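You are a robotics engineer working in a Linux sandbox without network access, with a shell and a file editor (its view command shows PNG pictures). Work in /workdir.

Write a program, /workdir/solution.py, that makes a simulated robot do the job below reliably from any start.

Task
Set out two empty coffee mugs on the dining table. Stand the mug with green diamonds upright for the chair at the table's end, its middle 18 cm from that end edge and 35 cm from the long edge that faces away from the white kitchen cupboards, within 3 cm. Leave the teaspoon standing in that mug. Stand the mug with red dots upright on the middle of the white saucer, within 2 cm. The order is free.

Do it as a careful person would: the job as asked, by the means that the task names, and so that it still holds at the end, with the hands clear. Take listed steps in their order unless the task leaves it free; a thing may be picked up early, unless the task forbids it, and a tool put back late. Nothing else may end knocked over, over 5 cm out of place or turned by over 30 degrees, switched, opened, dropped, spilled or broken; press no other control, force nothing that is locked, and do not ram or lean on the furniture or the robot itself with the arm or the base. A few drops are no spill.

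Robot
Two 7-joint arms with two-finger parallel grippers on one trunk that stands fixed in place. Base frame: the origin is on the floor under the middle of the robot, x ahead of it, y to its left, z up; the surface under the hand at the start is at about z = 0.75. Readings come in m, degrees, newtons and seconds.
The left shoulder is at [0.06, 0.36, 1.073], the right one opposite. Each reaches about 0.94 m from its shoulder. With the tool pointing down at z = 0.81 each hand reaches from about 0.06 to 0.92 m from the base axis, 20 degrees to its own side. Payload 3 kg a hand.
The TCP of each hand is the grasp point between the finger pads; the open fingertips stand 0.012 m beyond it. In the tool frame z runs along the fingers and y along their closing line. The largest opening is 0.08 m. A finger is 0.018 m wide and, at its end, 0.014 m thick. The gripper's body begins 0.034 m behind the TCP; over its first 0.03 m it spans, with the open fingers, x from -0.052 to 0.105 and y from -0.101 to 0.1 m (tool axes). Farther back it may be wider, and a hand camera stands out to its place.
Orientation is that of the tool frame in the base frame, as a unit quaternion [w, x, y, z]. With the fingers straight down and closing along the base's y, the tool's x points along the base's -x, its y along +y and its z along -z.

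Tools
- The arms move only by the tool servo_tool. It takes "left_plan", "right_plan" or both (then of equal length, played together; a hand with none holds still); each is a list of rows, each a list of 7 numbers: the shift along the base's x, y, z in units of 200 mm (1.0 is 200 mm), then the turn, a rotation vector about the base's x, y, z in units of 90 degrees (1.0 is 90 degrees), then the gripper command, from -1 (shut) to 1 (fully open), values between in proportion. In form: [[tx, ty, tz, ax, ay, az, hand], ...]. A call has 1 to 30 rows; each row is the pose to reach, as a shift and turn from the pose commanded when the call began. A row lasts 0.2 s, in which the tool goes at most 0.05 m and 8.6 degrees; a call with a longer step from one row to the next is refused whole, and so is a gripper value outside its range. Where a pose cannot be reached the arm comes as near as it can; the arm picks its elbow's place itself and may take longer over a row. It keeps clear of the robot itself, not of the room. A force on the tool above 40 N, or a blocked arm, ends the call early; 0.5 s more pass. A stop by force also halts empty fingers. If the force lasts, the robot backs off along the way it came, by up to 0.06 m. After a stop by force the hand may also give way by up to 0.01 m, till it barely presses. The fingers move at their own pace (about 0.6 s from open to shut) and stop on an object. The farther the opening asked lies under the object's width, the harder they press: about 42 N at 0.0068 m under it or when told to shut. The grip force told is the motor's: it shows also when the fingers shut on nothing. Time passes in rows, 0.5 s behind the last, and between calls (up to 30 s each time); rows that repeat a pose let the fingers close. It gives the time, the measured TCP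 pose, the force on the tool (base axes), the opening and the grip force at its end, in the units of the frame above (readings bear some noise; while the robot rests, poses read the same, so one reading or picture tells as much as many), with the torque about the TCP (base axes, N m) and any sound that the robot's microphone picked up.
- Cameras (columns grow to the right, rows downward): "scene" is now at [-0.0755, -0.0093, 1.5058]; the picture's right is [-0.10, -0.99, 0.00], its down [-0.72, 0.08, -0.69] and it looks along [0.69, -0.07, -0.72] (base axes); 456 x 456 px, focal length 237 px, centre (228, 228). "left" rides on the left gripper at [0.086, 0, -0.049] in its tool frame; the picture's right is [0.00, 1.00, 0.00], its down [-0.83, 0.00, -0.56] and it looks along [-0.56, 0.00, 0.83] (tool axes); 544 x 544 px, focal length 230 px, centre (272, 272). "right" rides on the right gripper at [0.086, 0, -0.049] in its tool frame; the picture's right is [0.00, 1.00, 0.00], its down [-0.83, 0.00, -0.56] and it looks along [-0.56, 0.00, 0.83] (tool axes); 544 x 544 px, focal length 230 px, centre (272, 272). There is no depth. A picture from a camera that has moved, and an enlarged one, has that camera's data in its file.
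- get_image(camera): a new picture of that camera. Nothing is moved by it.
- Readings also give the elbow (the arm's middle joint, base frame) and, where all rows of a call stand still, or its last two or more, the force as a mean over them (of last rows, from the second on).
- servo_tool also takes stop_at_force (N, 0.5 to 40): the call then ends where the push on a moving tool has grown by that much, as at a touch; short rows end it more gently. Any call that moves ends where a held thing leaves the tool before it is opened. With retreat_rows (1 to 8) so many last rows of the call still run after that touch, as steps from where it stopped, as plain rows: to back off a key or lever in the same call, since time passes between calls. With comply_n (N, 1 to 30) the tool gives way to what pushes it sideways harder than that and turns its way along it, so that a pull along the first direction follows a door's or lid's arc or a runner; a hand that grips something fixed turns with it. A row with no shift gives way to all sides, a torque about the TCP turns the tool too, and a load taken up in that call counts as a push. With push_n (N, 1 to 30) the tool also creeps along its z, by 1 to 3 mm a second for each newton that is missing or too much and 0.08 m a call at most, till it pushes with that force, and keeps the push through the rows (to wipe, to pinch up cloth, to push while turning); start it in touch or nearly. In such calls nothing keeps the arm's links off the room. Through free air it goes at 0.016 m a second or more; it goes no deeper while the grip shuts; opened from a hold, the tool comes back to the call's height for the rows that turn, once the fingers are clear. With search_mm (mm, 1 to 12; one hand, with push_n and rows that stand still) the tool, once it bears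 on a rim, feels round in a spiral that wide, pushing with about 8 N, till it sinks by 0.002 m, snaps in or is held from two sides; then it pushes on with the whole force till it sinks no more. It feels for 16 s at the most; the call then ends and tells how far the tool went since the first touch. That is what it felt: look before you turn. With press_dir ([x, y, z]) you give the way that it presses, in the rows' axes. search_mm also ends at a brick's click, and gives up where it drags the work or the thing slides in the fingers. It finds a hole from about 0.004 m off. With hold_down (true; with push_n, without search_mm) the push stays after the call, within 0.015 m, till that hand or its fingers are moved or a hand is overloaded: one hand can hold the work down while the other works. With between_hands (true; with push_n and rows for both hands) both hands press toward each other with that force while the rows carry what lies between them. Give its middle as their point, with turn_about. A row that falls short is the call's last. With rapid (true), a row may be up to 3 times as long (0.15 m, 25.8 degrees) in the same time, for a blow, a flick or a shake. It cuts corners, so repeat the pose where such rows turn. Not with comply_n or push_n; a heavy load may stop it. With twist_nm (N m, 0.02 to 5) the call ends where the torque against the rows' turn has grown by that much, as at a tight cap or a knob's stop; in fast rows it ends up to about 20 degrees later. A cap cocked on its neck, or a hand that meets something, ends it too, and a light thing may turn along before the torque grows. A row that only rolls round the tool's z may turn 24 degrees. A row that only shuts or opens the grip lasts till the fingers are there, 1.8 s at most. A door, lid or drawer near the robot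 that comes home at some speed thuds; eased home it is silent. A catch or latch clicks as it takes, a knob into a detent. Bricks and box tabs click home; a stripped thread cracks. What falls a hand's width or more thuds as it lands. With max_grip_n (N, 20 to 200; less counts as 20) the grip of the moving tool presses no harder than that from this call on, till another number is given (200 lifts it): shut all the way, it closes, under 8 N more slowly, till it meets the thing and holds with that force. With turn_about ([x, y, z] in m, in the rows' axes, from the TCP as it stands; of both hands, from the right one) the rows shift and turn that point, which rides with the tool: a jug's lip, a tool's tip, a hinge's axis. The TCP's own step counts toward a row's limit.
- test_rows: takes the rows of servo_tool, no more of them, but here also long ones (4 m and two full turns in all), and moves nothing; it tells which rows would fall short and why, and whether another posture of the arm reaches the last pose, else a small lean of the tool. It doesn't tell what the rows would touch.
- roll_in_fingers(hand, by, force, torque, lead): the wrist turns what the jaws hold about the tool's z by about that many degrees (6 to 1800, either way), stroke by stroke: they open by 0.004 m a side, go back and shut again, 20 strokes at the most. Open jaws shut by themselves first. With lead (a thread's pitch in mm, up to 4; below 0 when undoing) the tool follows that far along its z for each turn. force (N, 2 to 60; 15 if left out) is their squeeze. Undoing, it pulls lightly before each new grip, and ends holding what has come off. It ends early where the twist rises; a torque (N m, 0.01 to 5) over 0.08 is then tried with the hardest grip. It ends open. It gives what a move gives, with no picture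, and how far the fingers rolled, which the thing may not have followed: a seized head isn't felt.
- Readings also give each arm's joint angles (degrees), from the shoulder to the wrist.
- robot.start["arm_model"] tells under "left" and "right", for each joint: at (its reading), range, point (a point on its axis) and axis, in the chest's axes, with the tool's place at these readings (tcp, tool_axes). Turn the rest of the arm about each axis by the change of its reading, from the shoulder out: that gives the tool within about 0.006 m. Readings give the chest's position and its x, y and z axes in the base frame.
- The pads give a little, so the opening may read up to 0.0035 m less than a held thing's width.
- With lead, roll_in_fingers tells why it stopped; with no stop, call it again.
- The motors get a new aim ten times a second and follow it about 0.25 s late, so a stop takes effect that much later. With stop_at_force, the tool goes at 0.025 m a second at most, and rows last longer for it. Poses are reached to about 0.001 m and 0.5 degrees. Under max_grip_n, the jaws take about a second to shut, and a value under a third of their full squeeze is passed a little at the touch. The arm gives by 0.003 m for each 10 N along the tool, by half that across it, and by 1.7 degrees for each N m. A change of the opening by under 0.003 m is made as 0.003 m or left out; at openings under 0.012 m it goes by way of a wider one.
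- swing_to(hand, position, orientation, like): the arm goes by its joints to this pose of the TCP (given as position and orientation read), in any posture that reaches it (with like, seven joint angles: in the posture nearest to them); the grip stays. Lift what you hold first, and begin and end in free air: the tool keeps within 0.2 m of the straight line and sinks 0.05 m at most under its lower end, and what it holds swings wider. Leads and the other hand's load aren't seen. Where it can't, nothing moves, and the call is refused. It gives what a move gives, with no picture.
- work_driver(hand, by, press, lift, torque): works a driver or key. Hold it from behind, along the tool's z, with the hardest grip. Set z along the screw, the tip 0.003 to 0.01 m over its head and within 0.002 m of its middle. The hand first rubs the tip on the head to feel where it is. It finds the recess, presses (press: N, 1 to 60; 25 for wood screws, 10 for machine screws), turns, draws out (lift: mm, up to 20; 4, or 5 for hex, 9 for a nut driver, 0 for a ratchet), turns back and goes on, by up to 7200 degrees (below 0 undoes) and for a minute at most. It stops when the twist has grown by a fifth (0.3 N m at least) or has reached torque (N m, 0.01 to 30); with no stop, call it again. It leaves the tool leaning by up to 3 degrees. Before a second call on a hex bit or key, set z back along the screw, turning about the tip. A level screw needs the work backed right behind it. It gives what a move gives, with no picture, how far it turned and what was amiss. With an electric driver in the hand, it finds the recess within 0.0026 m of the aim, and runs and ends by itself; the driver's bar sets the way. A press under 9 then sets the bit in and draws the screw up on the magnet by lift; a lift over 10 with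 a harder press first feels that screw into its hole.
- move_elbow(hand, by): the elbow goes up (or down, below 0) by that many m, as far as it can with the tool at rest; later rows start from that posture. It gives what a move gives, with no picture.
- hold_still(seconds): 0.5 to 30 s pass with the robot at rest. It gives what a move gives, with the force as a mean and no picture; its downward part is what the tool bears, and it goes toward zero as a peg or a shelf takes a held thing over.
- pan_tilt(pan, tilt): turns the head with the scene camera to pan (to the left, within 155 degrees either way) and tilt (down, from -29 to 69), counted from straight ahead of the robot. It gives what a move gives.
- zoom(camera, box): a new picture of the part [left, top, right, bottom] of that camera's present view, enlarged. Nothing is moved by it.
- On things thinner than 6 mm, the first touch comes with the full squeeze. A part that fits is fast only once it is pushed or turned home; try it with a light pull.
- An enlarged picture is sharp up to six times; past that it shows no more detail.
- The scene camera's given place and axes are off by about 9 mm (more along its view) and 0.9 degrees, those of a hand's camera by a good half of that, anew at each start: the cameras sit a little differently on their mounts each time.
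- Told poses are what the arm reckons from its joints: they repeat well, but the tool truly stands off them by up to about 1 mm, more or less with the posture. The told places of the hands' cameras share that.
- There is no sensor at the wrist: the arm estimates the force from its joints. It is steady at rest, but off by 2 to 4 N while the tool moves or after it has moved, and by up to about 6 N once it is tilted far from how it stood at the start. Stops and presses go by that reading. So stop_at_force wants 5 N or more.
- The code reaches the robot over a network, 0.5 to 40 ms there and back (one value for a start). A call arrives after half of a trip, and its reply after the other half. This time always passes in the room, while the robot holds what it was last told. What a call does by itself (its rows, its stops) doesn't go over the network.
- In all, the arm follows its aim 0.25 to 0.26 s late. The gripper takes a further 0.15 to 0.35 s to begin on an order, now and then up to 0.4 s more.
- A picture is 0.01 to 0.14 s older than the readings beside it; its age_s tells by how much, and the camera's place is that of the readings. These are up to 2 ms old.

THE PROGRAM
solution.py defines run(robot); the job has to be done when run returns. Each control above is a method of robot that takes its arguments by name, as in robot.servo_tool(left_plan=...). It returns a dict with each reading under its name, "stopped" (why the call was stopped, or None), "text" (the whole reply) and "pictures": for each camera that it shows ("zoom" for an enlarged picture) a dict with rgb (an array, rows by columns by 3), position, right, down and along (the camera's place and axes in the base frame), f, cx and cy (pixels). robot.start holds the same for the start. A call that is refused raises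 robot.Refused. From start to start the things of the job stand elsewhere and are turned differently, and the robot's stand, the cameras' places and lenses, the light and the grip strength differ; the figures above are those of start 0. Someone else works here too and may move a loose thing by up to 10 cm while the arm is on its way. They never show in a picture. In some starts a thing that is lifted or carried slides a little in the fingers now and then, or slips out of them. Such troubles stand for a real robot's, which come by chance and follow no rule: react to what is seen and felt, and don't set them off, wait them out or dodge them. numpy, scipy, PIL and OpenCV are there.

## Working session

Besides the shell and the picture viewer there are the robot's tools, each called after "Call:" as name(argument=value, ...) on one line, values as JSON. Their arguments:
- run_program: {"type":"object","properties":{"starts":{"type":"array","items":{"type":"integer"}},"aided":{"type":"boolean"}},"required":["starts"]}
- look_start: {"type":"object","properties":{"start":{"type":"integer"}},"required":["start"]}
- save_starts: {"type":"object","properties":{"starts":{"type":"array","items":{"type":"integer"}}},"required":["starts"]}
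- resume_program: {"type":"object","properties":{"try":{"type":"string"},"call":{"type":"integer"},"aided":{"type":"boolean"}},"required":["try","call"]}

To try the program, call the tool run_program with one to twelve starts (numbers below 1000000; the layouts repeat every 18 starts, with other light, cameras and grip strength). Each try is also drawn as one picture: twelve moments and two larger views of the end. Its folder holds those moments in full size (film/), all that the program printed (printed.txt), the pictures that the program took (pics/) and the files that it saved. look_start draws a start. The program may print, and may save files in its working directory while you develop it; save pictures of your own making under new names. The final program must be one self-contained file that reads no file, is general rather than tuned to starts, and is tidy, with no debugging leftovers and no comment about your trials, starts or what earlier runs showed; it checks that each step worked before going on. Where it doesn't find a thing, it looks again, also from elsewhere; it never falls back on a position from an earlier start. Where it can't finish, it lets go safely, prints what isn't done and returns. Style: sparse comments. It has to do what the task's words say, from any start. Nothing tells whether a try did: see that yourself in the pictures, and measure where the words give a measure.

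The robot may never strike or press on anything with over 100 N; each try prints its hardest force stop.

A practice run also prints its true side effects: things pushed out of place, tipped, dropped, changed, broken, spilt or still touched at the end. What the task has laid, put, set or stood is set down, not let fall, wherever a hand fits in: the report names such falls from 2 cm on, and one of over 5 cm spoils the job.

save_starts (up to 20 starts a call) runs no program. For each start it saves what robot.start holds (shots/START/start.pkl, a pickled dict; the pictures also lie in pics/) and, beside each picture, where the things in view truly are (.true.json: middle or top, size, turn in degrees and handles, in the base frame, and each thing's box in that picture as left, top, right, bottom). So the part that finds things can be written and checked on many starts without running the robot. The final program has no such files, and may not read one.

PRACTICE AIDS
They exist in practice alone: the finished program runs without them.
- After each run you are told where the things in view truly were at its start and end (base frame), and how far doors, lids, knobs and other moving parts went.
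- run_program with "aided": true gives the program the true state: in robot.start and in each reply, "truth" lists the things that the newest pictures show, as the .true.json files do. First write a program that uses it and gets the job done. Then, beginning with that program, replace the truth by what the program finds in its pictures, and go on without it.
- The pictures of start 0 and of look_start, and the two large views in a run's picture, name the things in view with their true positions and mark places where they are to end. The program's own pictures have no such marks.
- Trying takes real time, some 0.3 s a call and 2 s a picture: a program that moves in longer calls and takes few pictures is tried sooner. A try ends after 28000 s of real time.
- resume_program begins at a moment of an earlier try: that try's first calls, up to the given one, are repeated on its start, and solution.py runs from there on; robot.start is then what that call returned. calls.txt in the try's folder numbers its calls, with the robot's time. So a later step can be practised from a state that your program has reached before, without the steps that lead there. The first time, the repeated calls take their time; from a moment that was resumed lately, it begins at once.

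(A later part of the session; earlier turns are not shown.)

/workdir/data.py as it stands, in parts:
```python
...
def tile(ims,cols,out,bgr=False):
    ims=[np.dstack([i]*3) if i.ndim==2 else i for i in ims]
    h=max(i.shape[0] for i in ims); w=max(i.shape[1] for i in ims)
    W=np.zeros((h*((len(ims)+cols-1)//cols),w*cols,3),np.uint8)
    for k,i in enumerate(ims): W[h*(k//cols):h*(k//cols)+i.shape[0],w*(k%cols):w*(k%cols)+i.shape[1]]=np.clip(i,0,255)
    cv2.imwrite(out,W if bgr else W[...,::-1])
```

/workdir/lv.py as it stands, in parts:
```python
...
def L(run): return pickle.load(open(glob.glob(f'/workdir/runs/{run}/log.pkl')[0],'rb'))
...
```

```bash
cd /workdir && diff solution.py see.py | head -120; cat t_plan.py t_br.py t_cl.py lv.py; ls runs; ls /tmp/scene*.pkl
```

```text
1203,1228d1202
< 
< def run(robot):
<     np.set_printoptions(precision=3, suppress=True, linewidth=200)
<     arm = Arm(robot, "right"); left=Arm(robot,"left"); left.try_move(VIEWPOINTS["left"][-1])
<     def truth():
<         r = robot.get_image(camera="right")
<         t = [x for x in r["truth"] if x["name"] == "teaspoon"][0]
<         return Spoon(np.array(t["centre"][:2]), t["yaw"]), t
<     arm.move(np.array([0.66, 0.0, 1.0, 0, 0, 0])); arm.open_to(0.0)
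<     for along, yaw, pitch, push, d, turn in [(0.047, 0, 0, 5, [-0.05, -0.03], 0), (0.0, 0, 0, 5, [0.05, 0.03], 30), (-0.03, 40, -15, 5, [-0.05, -0.03], -30),
<                                         (0.047, 40, -20, 5, [0.05, 0.03], 30), (0.0, 90, 15, 3, [-0.05, -0.03], -30)]:
<         sp, t = truth()
<         lean = np.radians(abs(pitch))
<         h = np.interp(along, SPOON[:, 0], SPOON[:, 2]) + 0.012*np.cos(lean) + 0.009*np.sin(lean)
<         tip = 0.012*np.sin(np.radians(pitch)) - 0.009*np.sign(pitch)*np.cos(lean)
<         g = np.array([*point(sp.xy, h) + along*heading(sp.yaw) + tip*heading(yaw), yaw, pitch, 0])
<         arm.move(lifted(g, 0.1), lifted(g, 0.012))
<         arm.try_move(lifted(g, -0.006), step=0.0015, stop_at_force=6)
<         z0 = arm.pose[2]-g[2]; f0=arm.read("ft_force")
<         goal = arm.pose + [*d, 0, turn, 0, 0]
<         ok = arm.try_move(goal, step=0.008, turn=4, push_n=push, press_dir=[0,0,-1])
<         z1 = arm.pose[2]-g[2]; f1=arm.read("ft_force"); st=arm.reply["stopped"]
<         arm.try_move(lifted(arm.pose, 0.12), step=0.02)
<         s2, t2 = truth()
<         moved = (s2.xy + along*heading(s2.yaw)[:2]) - (sp.xy + along*heading(sp.yaw)[:2])
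<         print(along, yaw, pitch, push, 'z', round(z0,4), round(z1,4), f0, f1, 'moved', moved, d, 'turn', wrapped(s2.yaw-sp.yaw), turn, t2['tilt'], t2['centre'][2], st)
import sys,time,pickle; from data import *; from see import *
np.set_printoptions(precision=2,suppress=True,linewidth=200)
class R: pass
def setup(s):
    r=R(); r.start=start(s); arms=[Arm(r,'left'),Arm(r,'right')]
    d=pickle.load(open(f'/tmp/scene{s}.pkl','rb')); T=Table(*d['T'])
    return arms,T,d['C'],d['sa'],Mug(*d['M'][0]),Mug(*d['M'][1]),Spoon(*d['q'])
def sh(p): return f"{p.cost:.1f} "+('' if p.arm is None else f"{p.arm.side[0]} y{p.grasp[3]:.0f}>{p.release[3]:.0f} p{p.grasp[4]:.0f}"+(f" l{p.route[0][2]-p.grasp[2]:.3f}" if p.route else '')+(f" s{p.hold.along*1e3:.0f} k{p.hold.skew}{'F'*p.hold.flip}" if p.hold else ''))
if __name__=='__main__':
  for s in map(int,sys.argv[1:]):
    arms,T,C,sa,dia,dot,sp=setup(s); goal=T.spot(.35,.18); t=time.time(); none=np.zeros((0,3))
    a=plan_mug(arms,Room(T,[C,dia.points(),sp.points()]),dot,sa,SAUCER_FLOOR,none); t1=time.time()-t
    dot2=Mug(sa,dot.handle+a.release[3]-a.grasp[3],SAUCER_FLOOR); fixed=[C,dot2.points(),saucer_points(sa)]
    b=plan_mug(arms,Room(T,fixed+[sp.points()]),dia,goal,0,none)
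    dia2=Mug(goal,dia.handle+(b.release[3]-b.grasp[3] if b.arm else 0)); t=time.time()
    c=plan_spoon_into(arms,Room(T,fixed),sp,dia2); t2=time.time()-t
    pl=open_places(arms,Room(T,fixed),sp,dia2)
    d=plan_spoon_aside(arms,Room(T,fixed+[dia2.points()]),sp,pl); t3=time.time()-t
    e=plan_spoon_aside(arms,Room(T,fixed+[dia.points()]),sp,pl)
    print(s,'| into',sh(c),'| aside',sh(d),'| first',sh(e),'|',round(t1,1),round(t2,1),round(t3,1),flush=True)
from t_plan import *
for s in map(int,sys.argv[1:]):
    arms,T,C,sa,dia,dot,sp=setup(s); goal=T.spot(.35,.18)
    dot2=Mug(sa,dot.handle,SAUCER_FLOOR); fixed=[C,dot2.points(),saucer_points(sa)]; dia2=Mug(goal,dia.handle)
    pl=open_places(arms,Room(T,fixed),sp,dia2); room=Room(T,fixed+[dia2.points()])
    c=plan_spoon_into(arms,Room(T,fixed),sp,dia2)
    d=plan_spoon_aside(arms,room,sp,pl)
    x=''
    if d.arm:
        x=f"gap {room.gaps(hand_shape(d.hold.opening),[d.grasp])[0]*1e3:.0f} strain {d.arm.strain(np.array([[lifted(d.grasp,.2),d.grasp]]),room)[0]:.1f} all {d.arm.strain(np.array([[lifted(d.grasp,.2),d.grasp,d.release]]),room)[0]:.1f} route {room.route(d.shape,d.grasp,d.release)[0]:.1f}"
    print(s,'spoon',sp.xy,round(sp.yaw),'glass d',round(distance(sp.xy,load(s)[1]['glass']),3),'into',sh(c),'| place',round(pl[0][1],1),pl[0][0].xy,pl[0][0].yaw,'| aside',sh(d),x,flush=True)
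from t_see import *
o=[]
for s in range(18):
    L,G=load(s); S=views(L)[:6]; sp=standing_space(S); sa=find_saucer(S)
    M=[find_mug(S,sp,sa,c) for c in('green','red')]
    T=find_table(S,[sa]+[m.xy for m in M])
    known=np.vstack([saucer_points(sa)]+[m.points() for m in M])
    q=find_spoon(S,T); C=find_clutter(S,sp,np.vstack([known,q.points()]))
    print(s,len(C),(q.xy-G['spoon'])*1e3,int(wrapped(q.yaw-G['spoon_yaw'])),round(SCORES['lying'],2),[int(wrapped(m.handle-G[k])) for m,k in zip(M,('diamond_yaw','dotted_yaw'))])
    pickle.dump(dict(C=C,sa=sa,M=[(m.xy,m.handle) for m in M],q=(q.xy,q.yaw),T=(T.yaw,T.side,T.end)),open(f'/tmp/scene{s}.pkl','wb'))
    H=np.zeros(sp.shape[:2]); P=np.vstack([C,known,q.points()]); ij=np.rint((P[:,:2]-[.25,-.6])/.005).astype(int); np.maximum.at(H,tuple(ij.T),P[:,2]-.75)
    im=cv2.applyColorMap(np.clip(H/0.2*255,0,255).astype(np.uint8),cv2.COLORMAP_JET); im[H==0]=0
    g=G['glass']; cv2.circle(im,(int((g[1]+.6)/.005),int((g[0]-.25)/.005)),7,(255,255,255),1)
    g=T.spot(.35,.18); cv2.circle(im,(int((g[1]+.6)/.005),int((g[0]-.25)/.005)),8,(0,255,0),1)
    o.append(cv2.resize(im[::-1,::-1],None,fx=1.5,fy=1.5,interpolation=cv2.INTER_NEAREST))
tile(o,4,'/tmp/m.png',True)
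import pickle,sys,glob,numpy as np
from data import tile
def L(run): return pickle.load(open(glob.glob(f'/workdir/runs/{run}/log.pkl')[0],'rb'))
def views(D,idx):
    import see
    return [see.View(D['views'][i]['pic'],D['views'][i]['pose'],D['views'][i]['opening'],D['mounts'][D['views'][i]['side']]) for i in idx]
def surveys(D):
    out=[];cur=[]
    for i,v in enumerate(D['views']):
        if v['tag']=='gather_views':
            cur.append(i)
            if len(cur)==6: out.append(cur);cur=[]
    return out
def main():
    D=L(sys.argv[1]); idx=eval('list(np.r_['+sys.argv[2]+'])')
    tile([D['views'][i]['pic']['rgb'] for i in idx],int(sys.argv[3]) if len(sys.argv)>3 else 3,'/tmp/m.png')
def truth(D,idx):
    T={}
    for i in idx:
        for t in D['views'][i]['truth'] or []: T.setdefault(t['name'],t)
    return T
def allsurveys(pat='01*'):
    for f in sorted(glob.glob(f'/workdir/runs/{pat}/log.pkl')):
        r=f.split('/')[-2]; D=L(r)
        for k,idx in enumerate(surveys(D)):
            T=truth(D,idx)
            if T: yield r,k,D,idx,T
def axis(t): 
    a=np.radians(t['yaw']); return np.array(t['centre'][:2])-0.016*np.array([np.cos(a),np.sin(a)])
if __name__=='__main__': main()
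002_start15
003_start0
004_start0
005_start0
005_start1
005_start2
005_start3
005_start4
005_start5
005_start6
005_start7
005_start8
006_start10
006_start11
006_start12
006_start13
006_start14
006_start15
006_start16
006_start17
006_start9
007_start4
008_start22
008_start4
008_start40
009_start5
010_start5
011_start1
011_start10
011_start2
011_start4
011_start6
011_start8
012_start0
012_start11
012_start12
012_start13
012_start3
012_start9
013_start2
/tmp/scene0.pkl
/tmp/scene1.pkl
/tmp/scene10.pkl
/tmp/scene11.pkl
/tmp/scene12.pkl
/tmp/scene13.pkl
/tmp/scene14.pkl
/tmp/scene15.pkl
/tmp/scene16.pkl
/tmp/scene17.pkl
/tmp/scene2.pkl
/tmp/scene3.pkl
/tmp/scene4.pkl
/tmp/scene5.pkl
/tmp/scene6.pkl
/tmp/scene7.pkl
/tmp/scene8.pkl
/tmp/scene9.pkl
```

View /workdir/start0/pics/000_scene.png

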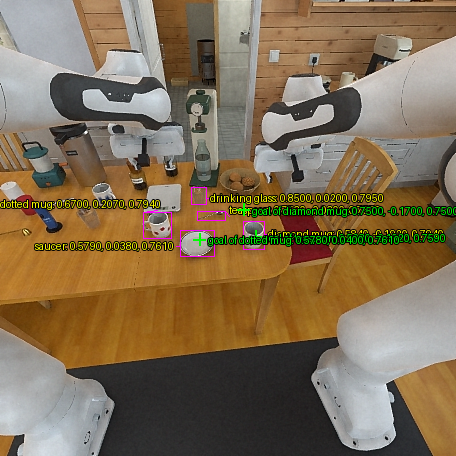

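```bash
cd /workdir && ls runs/013_start2 runs/013_start2/film runs/013_start2/pics | head -50; cat runs/013_start2/printed.txt; cat data.py t_see.py | head -80; nproc
```

```text
runs/013_start2:
calls.txt
film
film.png
pics
printed.txt
solution.py

runs/013_start2/film:
00_0s.png
01_7s.png
02_12s.png
03_12s.png
04_18s.png
05_24s.png
06_30s.png
07_36s.png
08_42s.png
09_42s.png
10_48s.png
11_48s.png

runs/013_start2/pics:
000_left.json
000_left.png
000_right.json
000_right.png
000_scene.json
000_scene.png
004_right.json
004_right.png
011_right.json
011_right.png
012_right.json
012_right.png
018_right.json
018_right.png
019_right.json
019_right.png
026_right.json
026_right.png
027_right.json
027_right.png
033_right.json
033_right.png
034_right.json
034_right.png
041_right.json
041_right.png
0.047 0 0 5 z 0.0011 0.0008 [1.2, -0.4, 2.7] [3.1, 0.4, 4.7] moved [-0.051 -0.03 ] [-0.05, -0.03] turn 0.0 0 5 0.757 None
0.0 0 0 5 z 0.0022 0.0013 [0.3, 0.7, 1.8] [-1.6, -1.4, 5.7] moved [0.05  0.029] [0.05, 0.03] turn 28.0 30 13 0.757 None
-0.03 40 -15 5 z 0.0021 -0.0014 [0.9, 0.4, -1.5] [2.0, 2.6, 4.6] moved [-0.043 -0.026] [-0.05, -0.03] turn -20.0 -30 18 0.757 None
0.047 40 -20 5 z -0.0032 -0.0034 [0.7, 1.0, -0.5] [-0.6, 1.0, 5.4] moved [0.052 0.027] [0.05, 0.03] turn 33.0 30 18 0.757 None
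0.0 90 15 3 z 0.0018 0.0019 [1.0, 0.3, 2.8] [0.8, 0.6, 3.9] moved [-0.048 -0.031] [-0.05, -0.03] turn -29.0 -30 18 0.757 None
import pickle,glob,numpy as np,cv2
def load(s):
    f=glob.glob(f'/workdir/runs/00[56]_start{s}/log.pkl')[0]
    L=pickle.load(open(f,'rb')); T=L[0]['T0']
    top=np.array(T['east half dining table top']['top'][:2])
    G={'top':top}
    for n,k in(('diamond mug','diamond'),('dotted mug','dotted')):
        a=np.radians(T[n]['yaw']); G[k]=np.array(T[n]['centre'][:2])-0.016*np.array([np.cos(a),np.sin(a)]); G[k+'_yaw']=T[n]['yaw']
    G['saucer']=np.array(T['saucer']['centre'][:2]); G['spoon']=np.array(T['teaspoon']['centre'][:2]); G['spoon_yaw']=T['teaspoon']['yaw']
    G['glass']=top+[-0.11,-0.33]
    return L,G
def start(s): return pickle.load(open(f'/workdir/shots/{s}/start.pkl','rb'))
def tile(ims,cols,out,bgr=False):
    ims=[np.dstack([i]*3) if i.ndim==2 else i for i in ims]
    h=max(i.shape[0] for i in ims); w=max(i.shape[1] for i in ims)
    W=np.zeros((h*((len(ims)+cols-1)//cols),w*cols,3),np.uint8)
    for k,i in enumerate(ims): W[h*(k//cols):h*(k//cols)+i.shape[0],w*(k%cols):w*(k%cols)+i.shape[1]]=np.clip(i,0,255)
    cv2.imwrite(out,W if bgr else W[...,::-1])
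import sys,time,warnings; from data import *; import see; from see import *; from base import quat_R
np.set_printoptions(precision=1,suppress=True,linewidth=200)
def views(L):
    V=[]
    for p in L:
        h=p['cam']
        if h=='scene': continue
        v=View(p,pose_of(p['read'][h+'_position'],quat_R(p['read'][h+'_orientation']),0),p['read'][h+'_gripper_width'],np.zeros(6)); v.h=h; v.tag=p['tag']; V.append(v)
    for h in('left','right'):
        m=camera_mount([v for v in V[:6] if v.h==h]); assert m is not None
        for v in V:
            if v.h==h: v.remount(m)
    return V
if __name__=='__main__':
  o=[]
  for s in map(int,sys.argv[1:]):
    L,G=load(s); t=time.time(); V=views(L); S=V[:6]
    sp=standing_space(S); sa=find_saucer(S); out=[s]
    out+=['sau',(sa-G['saucer'])*1e3,round(fit_saucer(S,sa)[1],2)]
    M=[]; MM=[]
    for n,c,k in(('diamond','green',6),('dotted','red',7)):
        m=find_mug(S,sp,c); M.append(m.xy); MM.append(m); xy,su=fit_mug([V[k]],m.xy)
        out+=[n[:3],(m.xy-G[n])*1e3,round(fit_mug(S,m.xy)[1],2),round(pattern_share(S,m.xy[None],c)[0],2),int(wrapped(m.handle-G[n+'_yaw'])),(xy-G[n])*1e3,round(su,2)]
    T=find_table(S,[sa]+M); out+=['tab',(T.spot(.35,.18)-G['top']-[-.21,-.52])*1e3,T.yaw]
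    known=np.vstack([saucer_points(sa)]+[m.points() for m in MM]); C=find_clutter(S,sp,known); q=find_spoon(S,T,np.vstack([C,known])); su=np.mean(sorted(fit_spoon(v,q)[1] for v in S)[-3:]); fp=find_spoon(S,T,np.vstack([C,known,q.points(),Mug(q.xy,0).points()]));out+=['FP',fp and (fp.xy*100,np.mean(sorted(fit_spoon(v,fp)[1] for v in S)[-3:]))]; q2,su2=fit_spoon(V[8],q)
    out+=['sp',(q.xy-G['spoon'])*1e3,int(wrapped(q.yaw-G['spoon_yaw'])),round(su,2),(q2.xy-G['spoon'])*1e3,int(wrapped(q2.yaw-G['spoon_yaw'])),round(su2,2),round(time.time()-t)]
    print(*out)
    H=(sp*(LEVELS+.005)).max(2); im=cv2.applyColorMap(np.clip(H/0.2*255,0,255).astype(np.uint8),cv2.COLORMAP_JET); im[H==0]=0
    g=G['glass']; cv2.circle(im,(int((g[1]+.6)/.005),int((g[0]-.25)/.005)),7,(255,255,255),1)
    o.append(cv2.resize(im[::-1,::-1],None,fx=1.5,fy=1.5,interpolation=cv2.INTER_NEAREST))
  tile(o,4,'/tmp/m.png',True)
2
```

```bash
cd /workdir && python3 - <<'E'
import json,glob,cv2,numpy as np
from lv import *
D=L('012_start3')
for v in D['views'][:40]:
    for t in v['truth'] or []:
        if t['name']=='teaspoon': print(v['tag'],{k:t[k] for k in t if k!='box' and k!='name'})
ims=[cv2.imread(f'runs/013_start2/pics/{n}_right.png') for n in('004','011','018','026','033','041')]
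tile([cv2.resize(i[130:400,140:410],None,fx=2,fy=2,interpolation=cv2.INTER_CUBIC) for i in ims],3,'/tmp/m.png',True)
E
```

```text
gather_views {'centre': [0.77, -0.077, 0.757], 'size': [0.14, 0.029, 0.014], 'yaw': 80.0, 'tilt': 0, 'foot_top_z': [0.75, 0.764], 'handles': [[0.767, -0.096, 0.757]]}
gather_views {'centre': [0.77, -0.077, 0.757], 'size': [0.14, 0.029, 0.014], 'yaw': 80.0, 'tilt': 0, 'foot_top_z': [0.75, 0.764], 'handles': [[0.767, -0.096, 0.757]]}
gather_views {'centre': [0.77, -0.077, 0.757], 'size': [0.14, 0.029, 0.014], 'yaw': 80.0, 'tilt': 0, 'foot_top_z': [0.75, 0.764], 'handles': [[0.767, -0.096, 0.757]]}
gather_views {'centre': [0.77, -0.077, 0.757], 'size': [0.14, 0.029, 0.014], 'yaw': 80.0, 'tilt': 0, 'foot_top_z': [0.75, 0.764], 'handles': [[0.767, -0.096, 0.757]]}
gather_views {'centre': [0.77, -0.077, 0.757], 'size': [0.14, 0.029, 0.014], 'yaw': 80.0, 'tilt': 0, 'foot_top_z': [0.75, 0.764], 'handles': [[0.767, -0.096, 0.757]]}
gather_views {'centre': [0.77, -0.077, 0.757], 'size': [0.14, 0.029, 0.014], 'yaw': 80.0, 'tilt': 0, 'foot_top_z': [0.75, 0.764], 'handles': [[0.767, -0.096, 0.757]]}
pick {'centre': [0.77, -0.077, 0.757], 'size': [0.14, 0.029, 0.014], 'yaw': 80.0, 'tilt': 0, 'foot_top_z': [0.75, 0.764], 'handles': [[0.767, -0.096, 0.757]]}
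pick {'centre': [0.77, -0.077, 0.757], 'size': [0.14, 0.029, 0.014], 'yaw': 80.0, 'tilt': 0, 'foot_top_z': [0.75, 0.764], 'handles': [[0.767, -0.096, 0.757]]}
move_mug {'centre': [0.77, -0.077, 0.757], 'size': [0.14, 0.029, 0.014], 'yaw': 80.0, 'tilt': 0, 'foot_top_z': [0.75, 0.764], 'handles': [[0.767, -0.096, 0.757]]}
gather_views {'centre': [0.77, -0.077, 0.757], 'size': [0.14, 0.029, 0.014], 'yaw': 80.0, 'tilt': 0, 'foot_top_z': [0.75, 0.764], 'handles': [[0.767, -0.096, 0.757]]}
gather_views {'centre': [0.77, -0.077, 0.757], 'size': [0.14, 0.029, 0.014], 'yaw': 80.0, 'tilt': 0, 'foot_top_z': [0.75, 0.764], 'handles': [[0.767, -0.096, 0.757]]}
gather_views {'centre': [0.77, -0.077, 0.757], 'size': [0.14, 0.029, 0.014], 'yaw': 80.0, 'tilt': 0, 'foot_top_z': [0.75, 0.764], 'handles': [[0.767, -0.096, 0.757]]}
gather_views {'centre': [0.77, -0.077, 0.757], 'size': [0.14, 0.029, 0.014], 'yaw': 80.0, 'tilt': 0, 'foot_top_z': [0.75, 0.764], 'handles': [[0.767, -0.096, 0.757]]}
gather_views {'centre': [0.77, -0.077, 0.757], 'size': [0.14, 0.029, 0.014], 'yaw': 80.0, 'tilt': 0, 'foot_top_z': [0.75, 0.764], 'handles': [[0.767, -0.096, 0.757]]}
gather_views {'centre': [0.77, -0.077, 0.757], 'size': [0.14, 0.029, 0.014], 'yaw': 80.0, 'tilt': 0, 'foot_top_z': [0.75, 0.764], 'handles': [[0.767, -0.096, 0.757]]}
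pick {'centre': [0.77, -0.077, 0.757], 'size': [0.14, 0.029, 0.014], 'yaw': 80.0, 'tilt': 0, 'foot_top_z': [0.75, 0.764], 'handles': [[0.767, -0.096, 0.757]]}
pick {'centre': [0.77, -0.077, 0.757], 'size': [0.14, 0.029, 0.014], 'yaw': 80.0, 'tilt': 0, 'foot_top_z': [0.75, 0.764], 'handles': [[0.767, -0.096, 0.757]]}
gather_views {'centre': [0.77, -0.077, 0.757], 'size': [0.14, 0.029, 0.014], 'yaw': 80.0, 'tilt': 0, 'foot_top_z': [0.75, 0.764], 'handles': [[0.767, -0.096, 0.757]]}
gather_views {'centre': [0.77, -0.077, 0.757], 'size': [0.14, 0.029, 0.014], 'yaw': 80.0, 'tilt': 0, 'foot_top_z': [0.75, 0.764], 'handles': [[0.767, -0.096, 0.757]]}
gather_views {'centre': [0.77, -0.077, 0.757], 'size': [0.14, 0.029, 0.014], 'yaw': 80.0, 'tilt': 0, 'foot_top_z': [0.75, 0.764], 'handles': [[0.767, -0.096, 0.757]]}
gather_views {'centre': [0.77, -0.077, 0.757], 'size': [0.14, 0.029, 0.014], 'yaw': 80.0, 'tilt': 0, 'foot_top_z': [0.75, 0.764], 'handles': [[0.767, -0.096, 0.757]]}
gather_views {'centre': [0.77, -0.077, 0.757], 'size': [0.14, 0.029, 0.014], 'yaw': 80.0, 'tilt': 0, 'foot_top_z': [0.75, 0.764], 'handles': [[0.767, -0.096, 0.757]]}
gather_views {'centre': [0.77, -0.077, 0.757], 'size': [0.14, 0.029, 0.014], 'yaw': 80.0, 'tilt': 0, 'foot_top_z': [0.75, 0.764], 'handles': [[0.767, -0.096, 0.757]]}
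pick {'centre': [0.77, -0.077, 0.757], 'size': [0.14, 0.029, 0.014], 'yaw': 80.0, 'tilt': 0, 'foot_top_z': [0.75, 0.764], 'handles': [[0.767, -0.096, 0.757]]}
pick {'centre': [0.77, -0.077, 0.757], 'size': [0.14, 0.029, 0.014], 'yaw': 80.0, 'tilt': 0, 'foot_top_z': [0.75, 0.764], 'handles': [[0.767, -0.096, 0.757]]}
gather_views {'centre': [0.64, 0.001, 0.757], 'size': [0.14, 0.029, 0.014], 'yaw': 100.0, 'tilt': 0, 'foot_top_z': [0.75, 0.764], 'handles': [[0.643, -0.018, 0.757]]}
gather_views {'centre': [0.64, 0.001, 0.757], 'size': [0.14, 0.029, 0.014], 'yaw': 100.0, 'tilt': 0, 'foot_top_z': [0.75, 0.764], 'handles': [[0.643, -0.018, 0.757]]}
gather_views {'centre': [0.64, 0.001, 0.757], 'size': [0.14, 0.029, 0.014], 'yaw': 100.0, 'tilt': 0, 'foot_top_z': [0.75, 0.764], 'handles': [[0.643, -0.018, 0.757]]}
gather_views {'centre': [0.64, 0.001, 0.757], 'size': [0.14, 0.029, 0.014], 'yaw': 100.0, 'tilt': 0, 'foot_top_z': [0.75, 0.764], 'handles': [[0.643, -0.018, 0.757]]}
gather_views {'centre': [0.64, 0.001, 0.757], 'size': [0.14, 0.029, 0.014], 'yaw': 100.0, 'tilt': 0, 'foot_top_z': [0.75, 0.764], 'handles': [[0.643, -0.018, 0.757]]}
gather_views {'centre': [0.64, 0.001, 0.757], 'size': [0.14, 0.029, 0.014], 'yaw': 100.0, 'tilt': 0, 'foot_top_z': [0.75, 0.764], 'handles': [[0.643, -0.018, 0.757]]}
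pick {'centre': [0.64, 0.001, 0.757], 'size': [0.14, 0.029, 0.014], 'yaw': 100.0, 'tilt': 0, 'foot_top_z': [0.75, 0.764], 'handles': [[0.643, -0.018, 0.757]]}
pick {'centre': [0.64, 0.001, 0.757], 'size': [0.14, 0.029, 0.014], 'yaw': 100.0, 'tilt': 0, 'foot_top_z': [0.75, 0.764], 'handles': [[0.643, -0.018, 0.757]]}
stand_spoon {'centre': [0.749, -0.19, 0.932], 'size': [0.14, 0.029, 0.014], 'yaw': -81.0, 'tilt': 76, 'foot_top_z': [0.862, 1.001], 'handles': [[0.748, -0.185, 0.95]]}
gather_views {'centre': [0.746, -0.19, 0.823], 'size': [0.14, 0.029, 0.014], 'yaw': -81.0, 'tilt': 76, 'foot_top_z': [0.754, 0.893], 'handles': [[0.745, -0.185, 0.842]]}
gather_views {'centre': [0.746, -0.19, 0.823], 'size': [0.14, 0.029, 0.014], 'yaw': -81.0, 'tilt': 76, 'foot_top_z': [0.754, 0.893], 'handles': [[0.745, -0.185, 0.842]]}
gather_views {'centre': [0.746, -0.19, 0.823], 'size': [0.14, 0.029, 0.014], 'yaw': -81.0, 'tilt': 76, 'foot_top_z': [0.754, 0.893], 'handles': [[0.745, -0.185, 0.842]]}
gather_views {'centre': [0.746, -0.19, 0.823], 'size': [0.14, 0.029, 0.014], 'yaw': -81.0, 'tilt': 76, 'foot_top_z': [0.754, 0.893], 'handles': [[0.745, -0.185, 0.842]]}
gather_views {'centre': [0.746, -0.19, 0.823], 'size': [0.14, 0.029, 0.014], 'yaw': -81.0, 'tilt': 76, 'foot_top_z': [0.754, 0.893], 'handles': [[0.745, -0.185, 0.842]]}
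gather_views {'centre': [0.746, -0.19, 0.823], 'size': [0.14, 0.029, 0.014], 'yaw': -81.0, 'tilt': 76, 'foot_top_z': [0.754, 0.893], 'handles': [[0.745, -0.185, 0.842]]}
```

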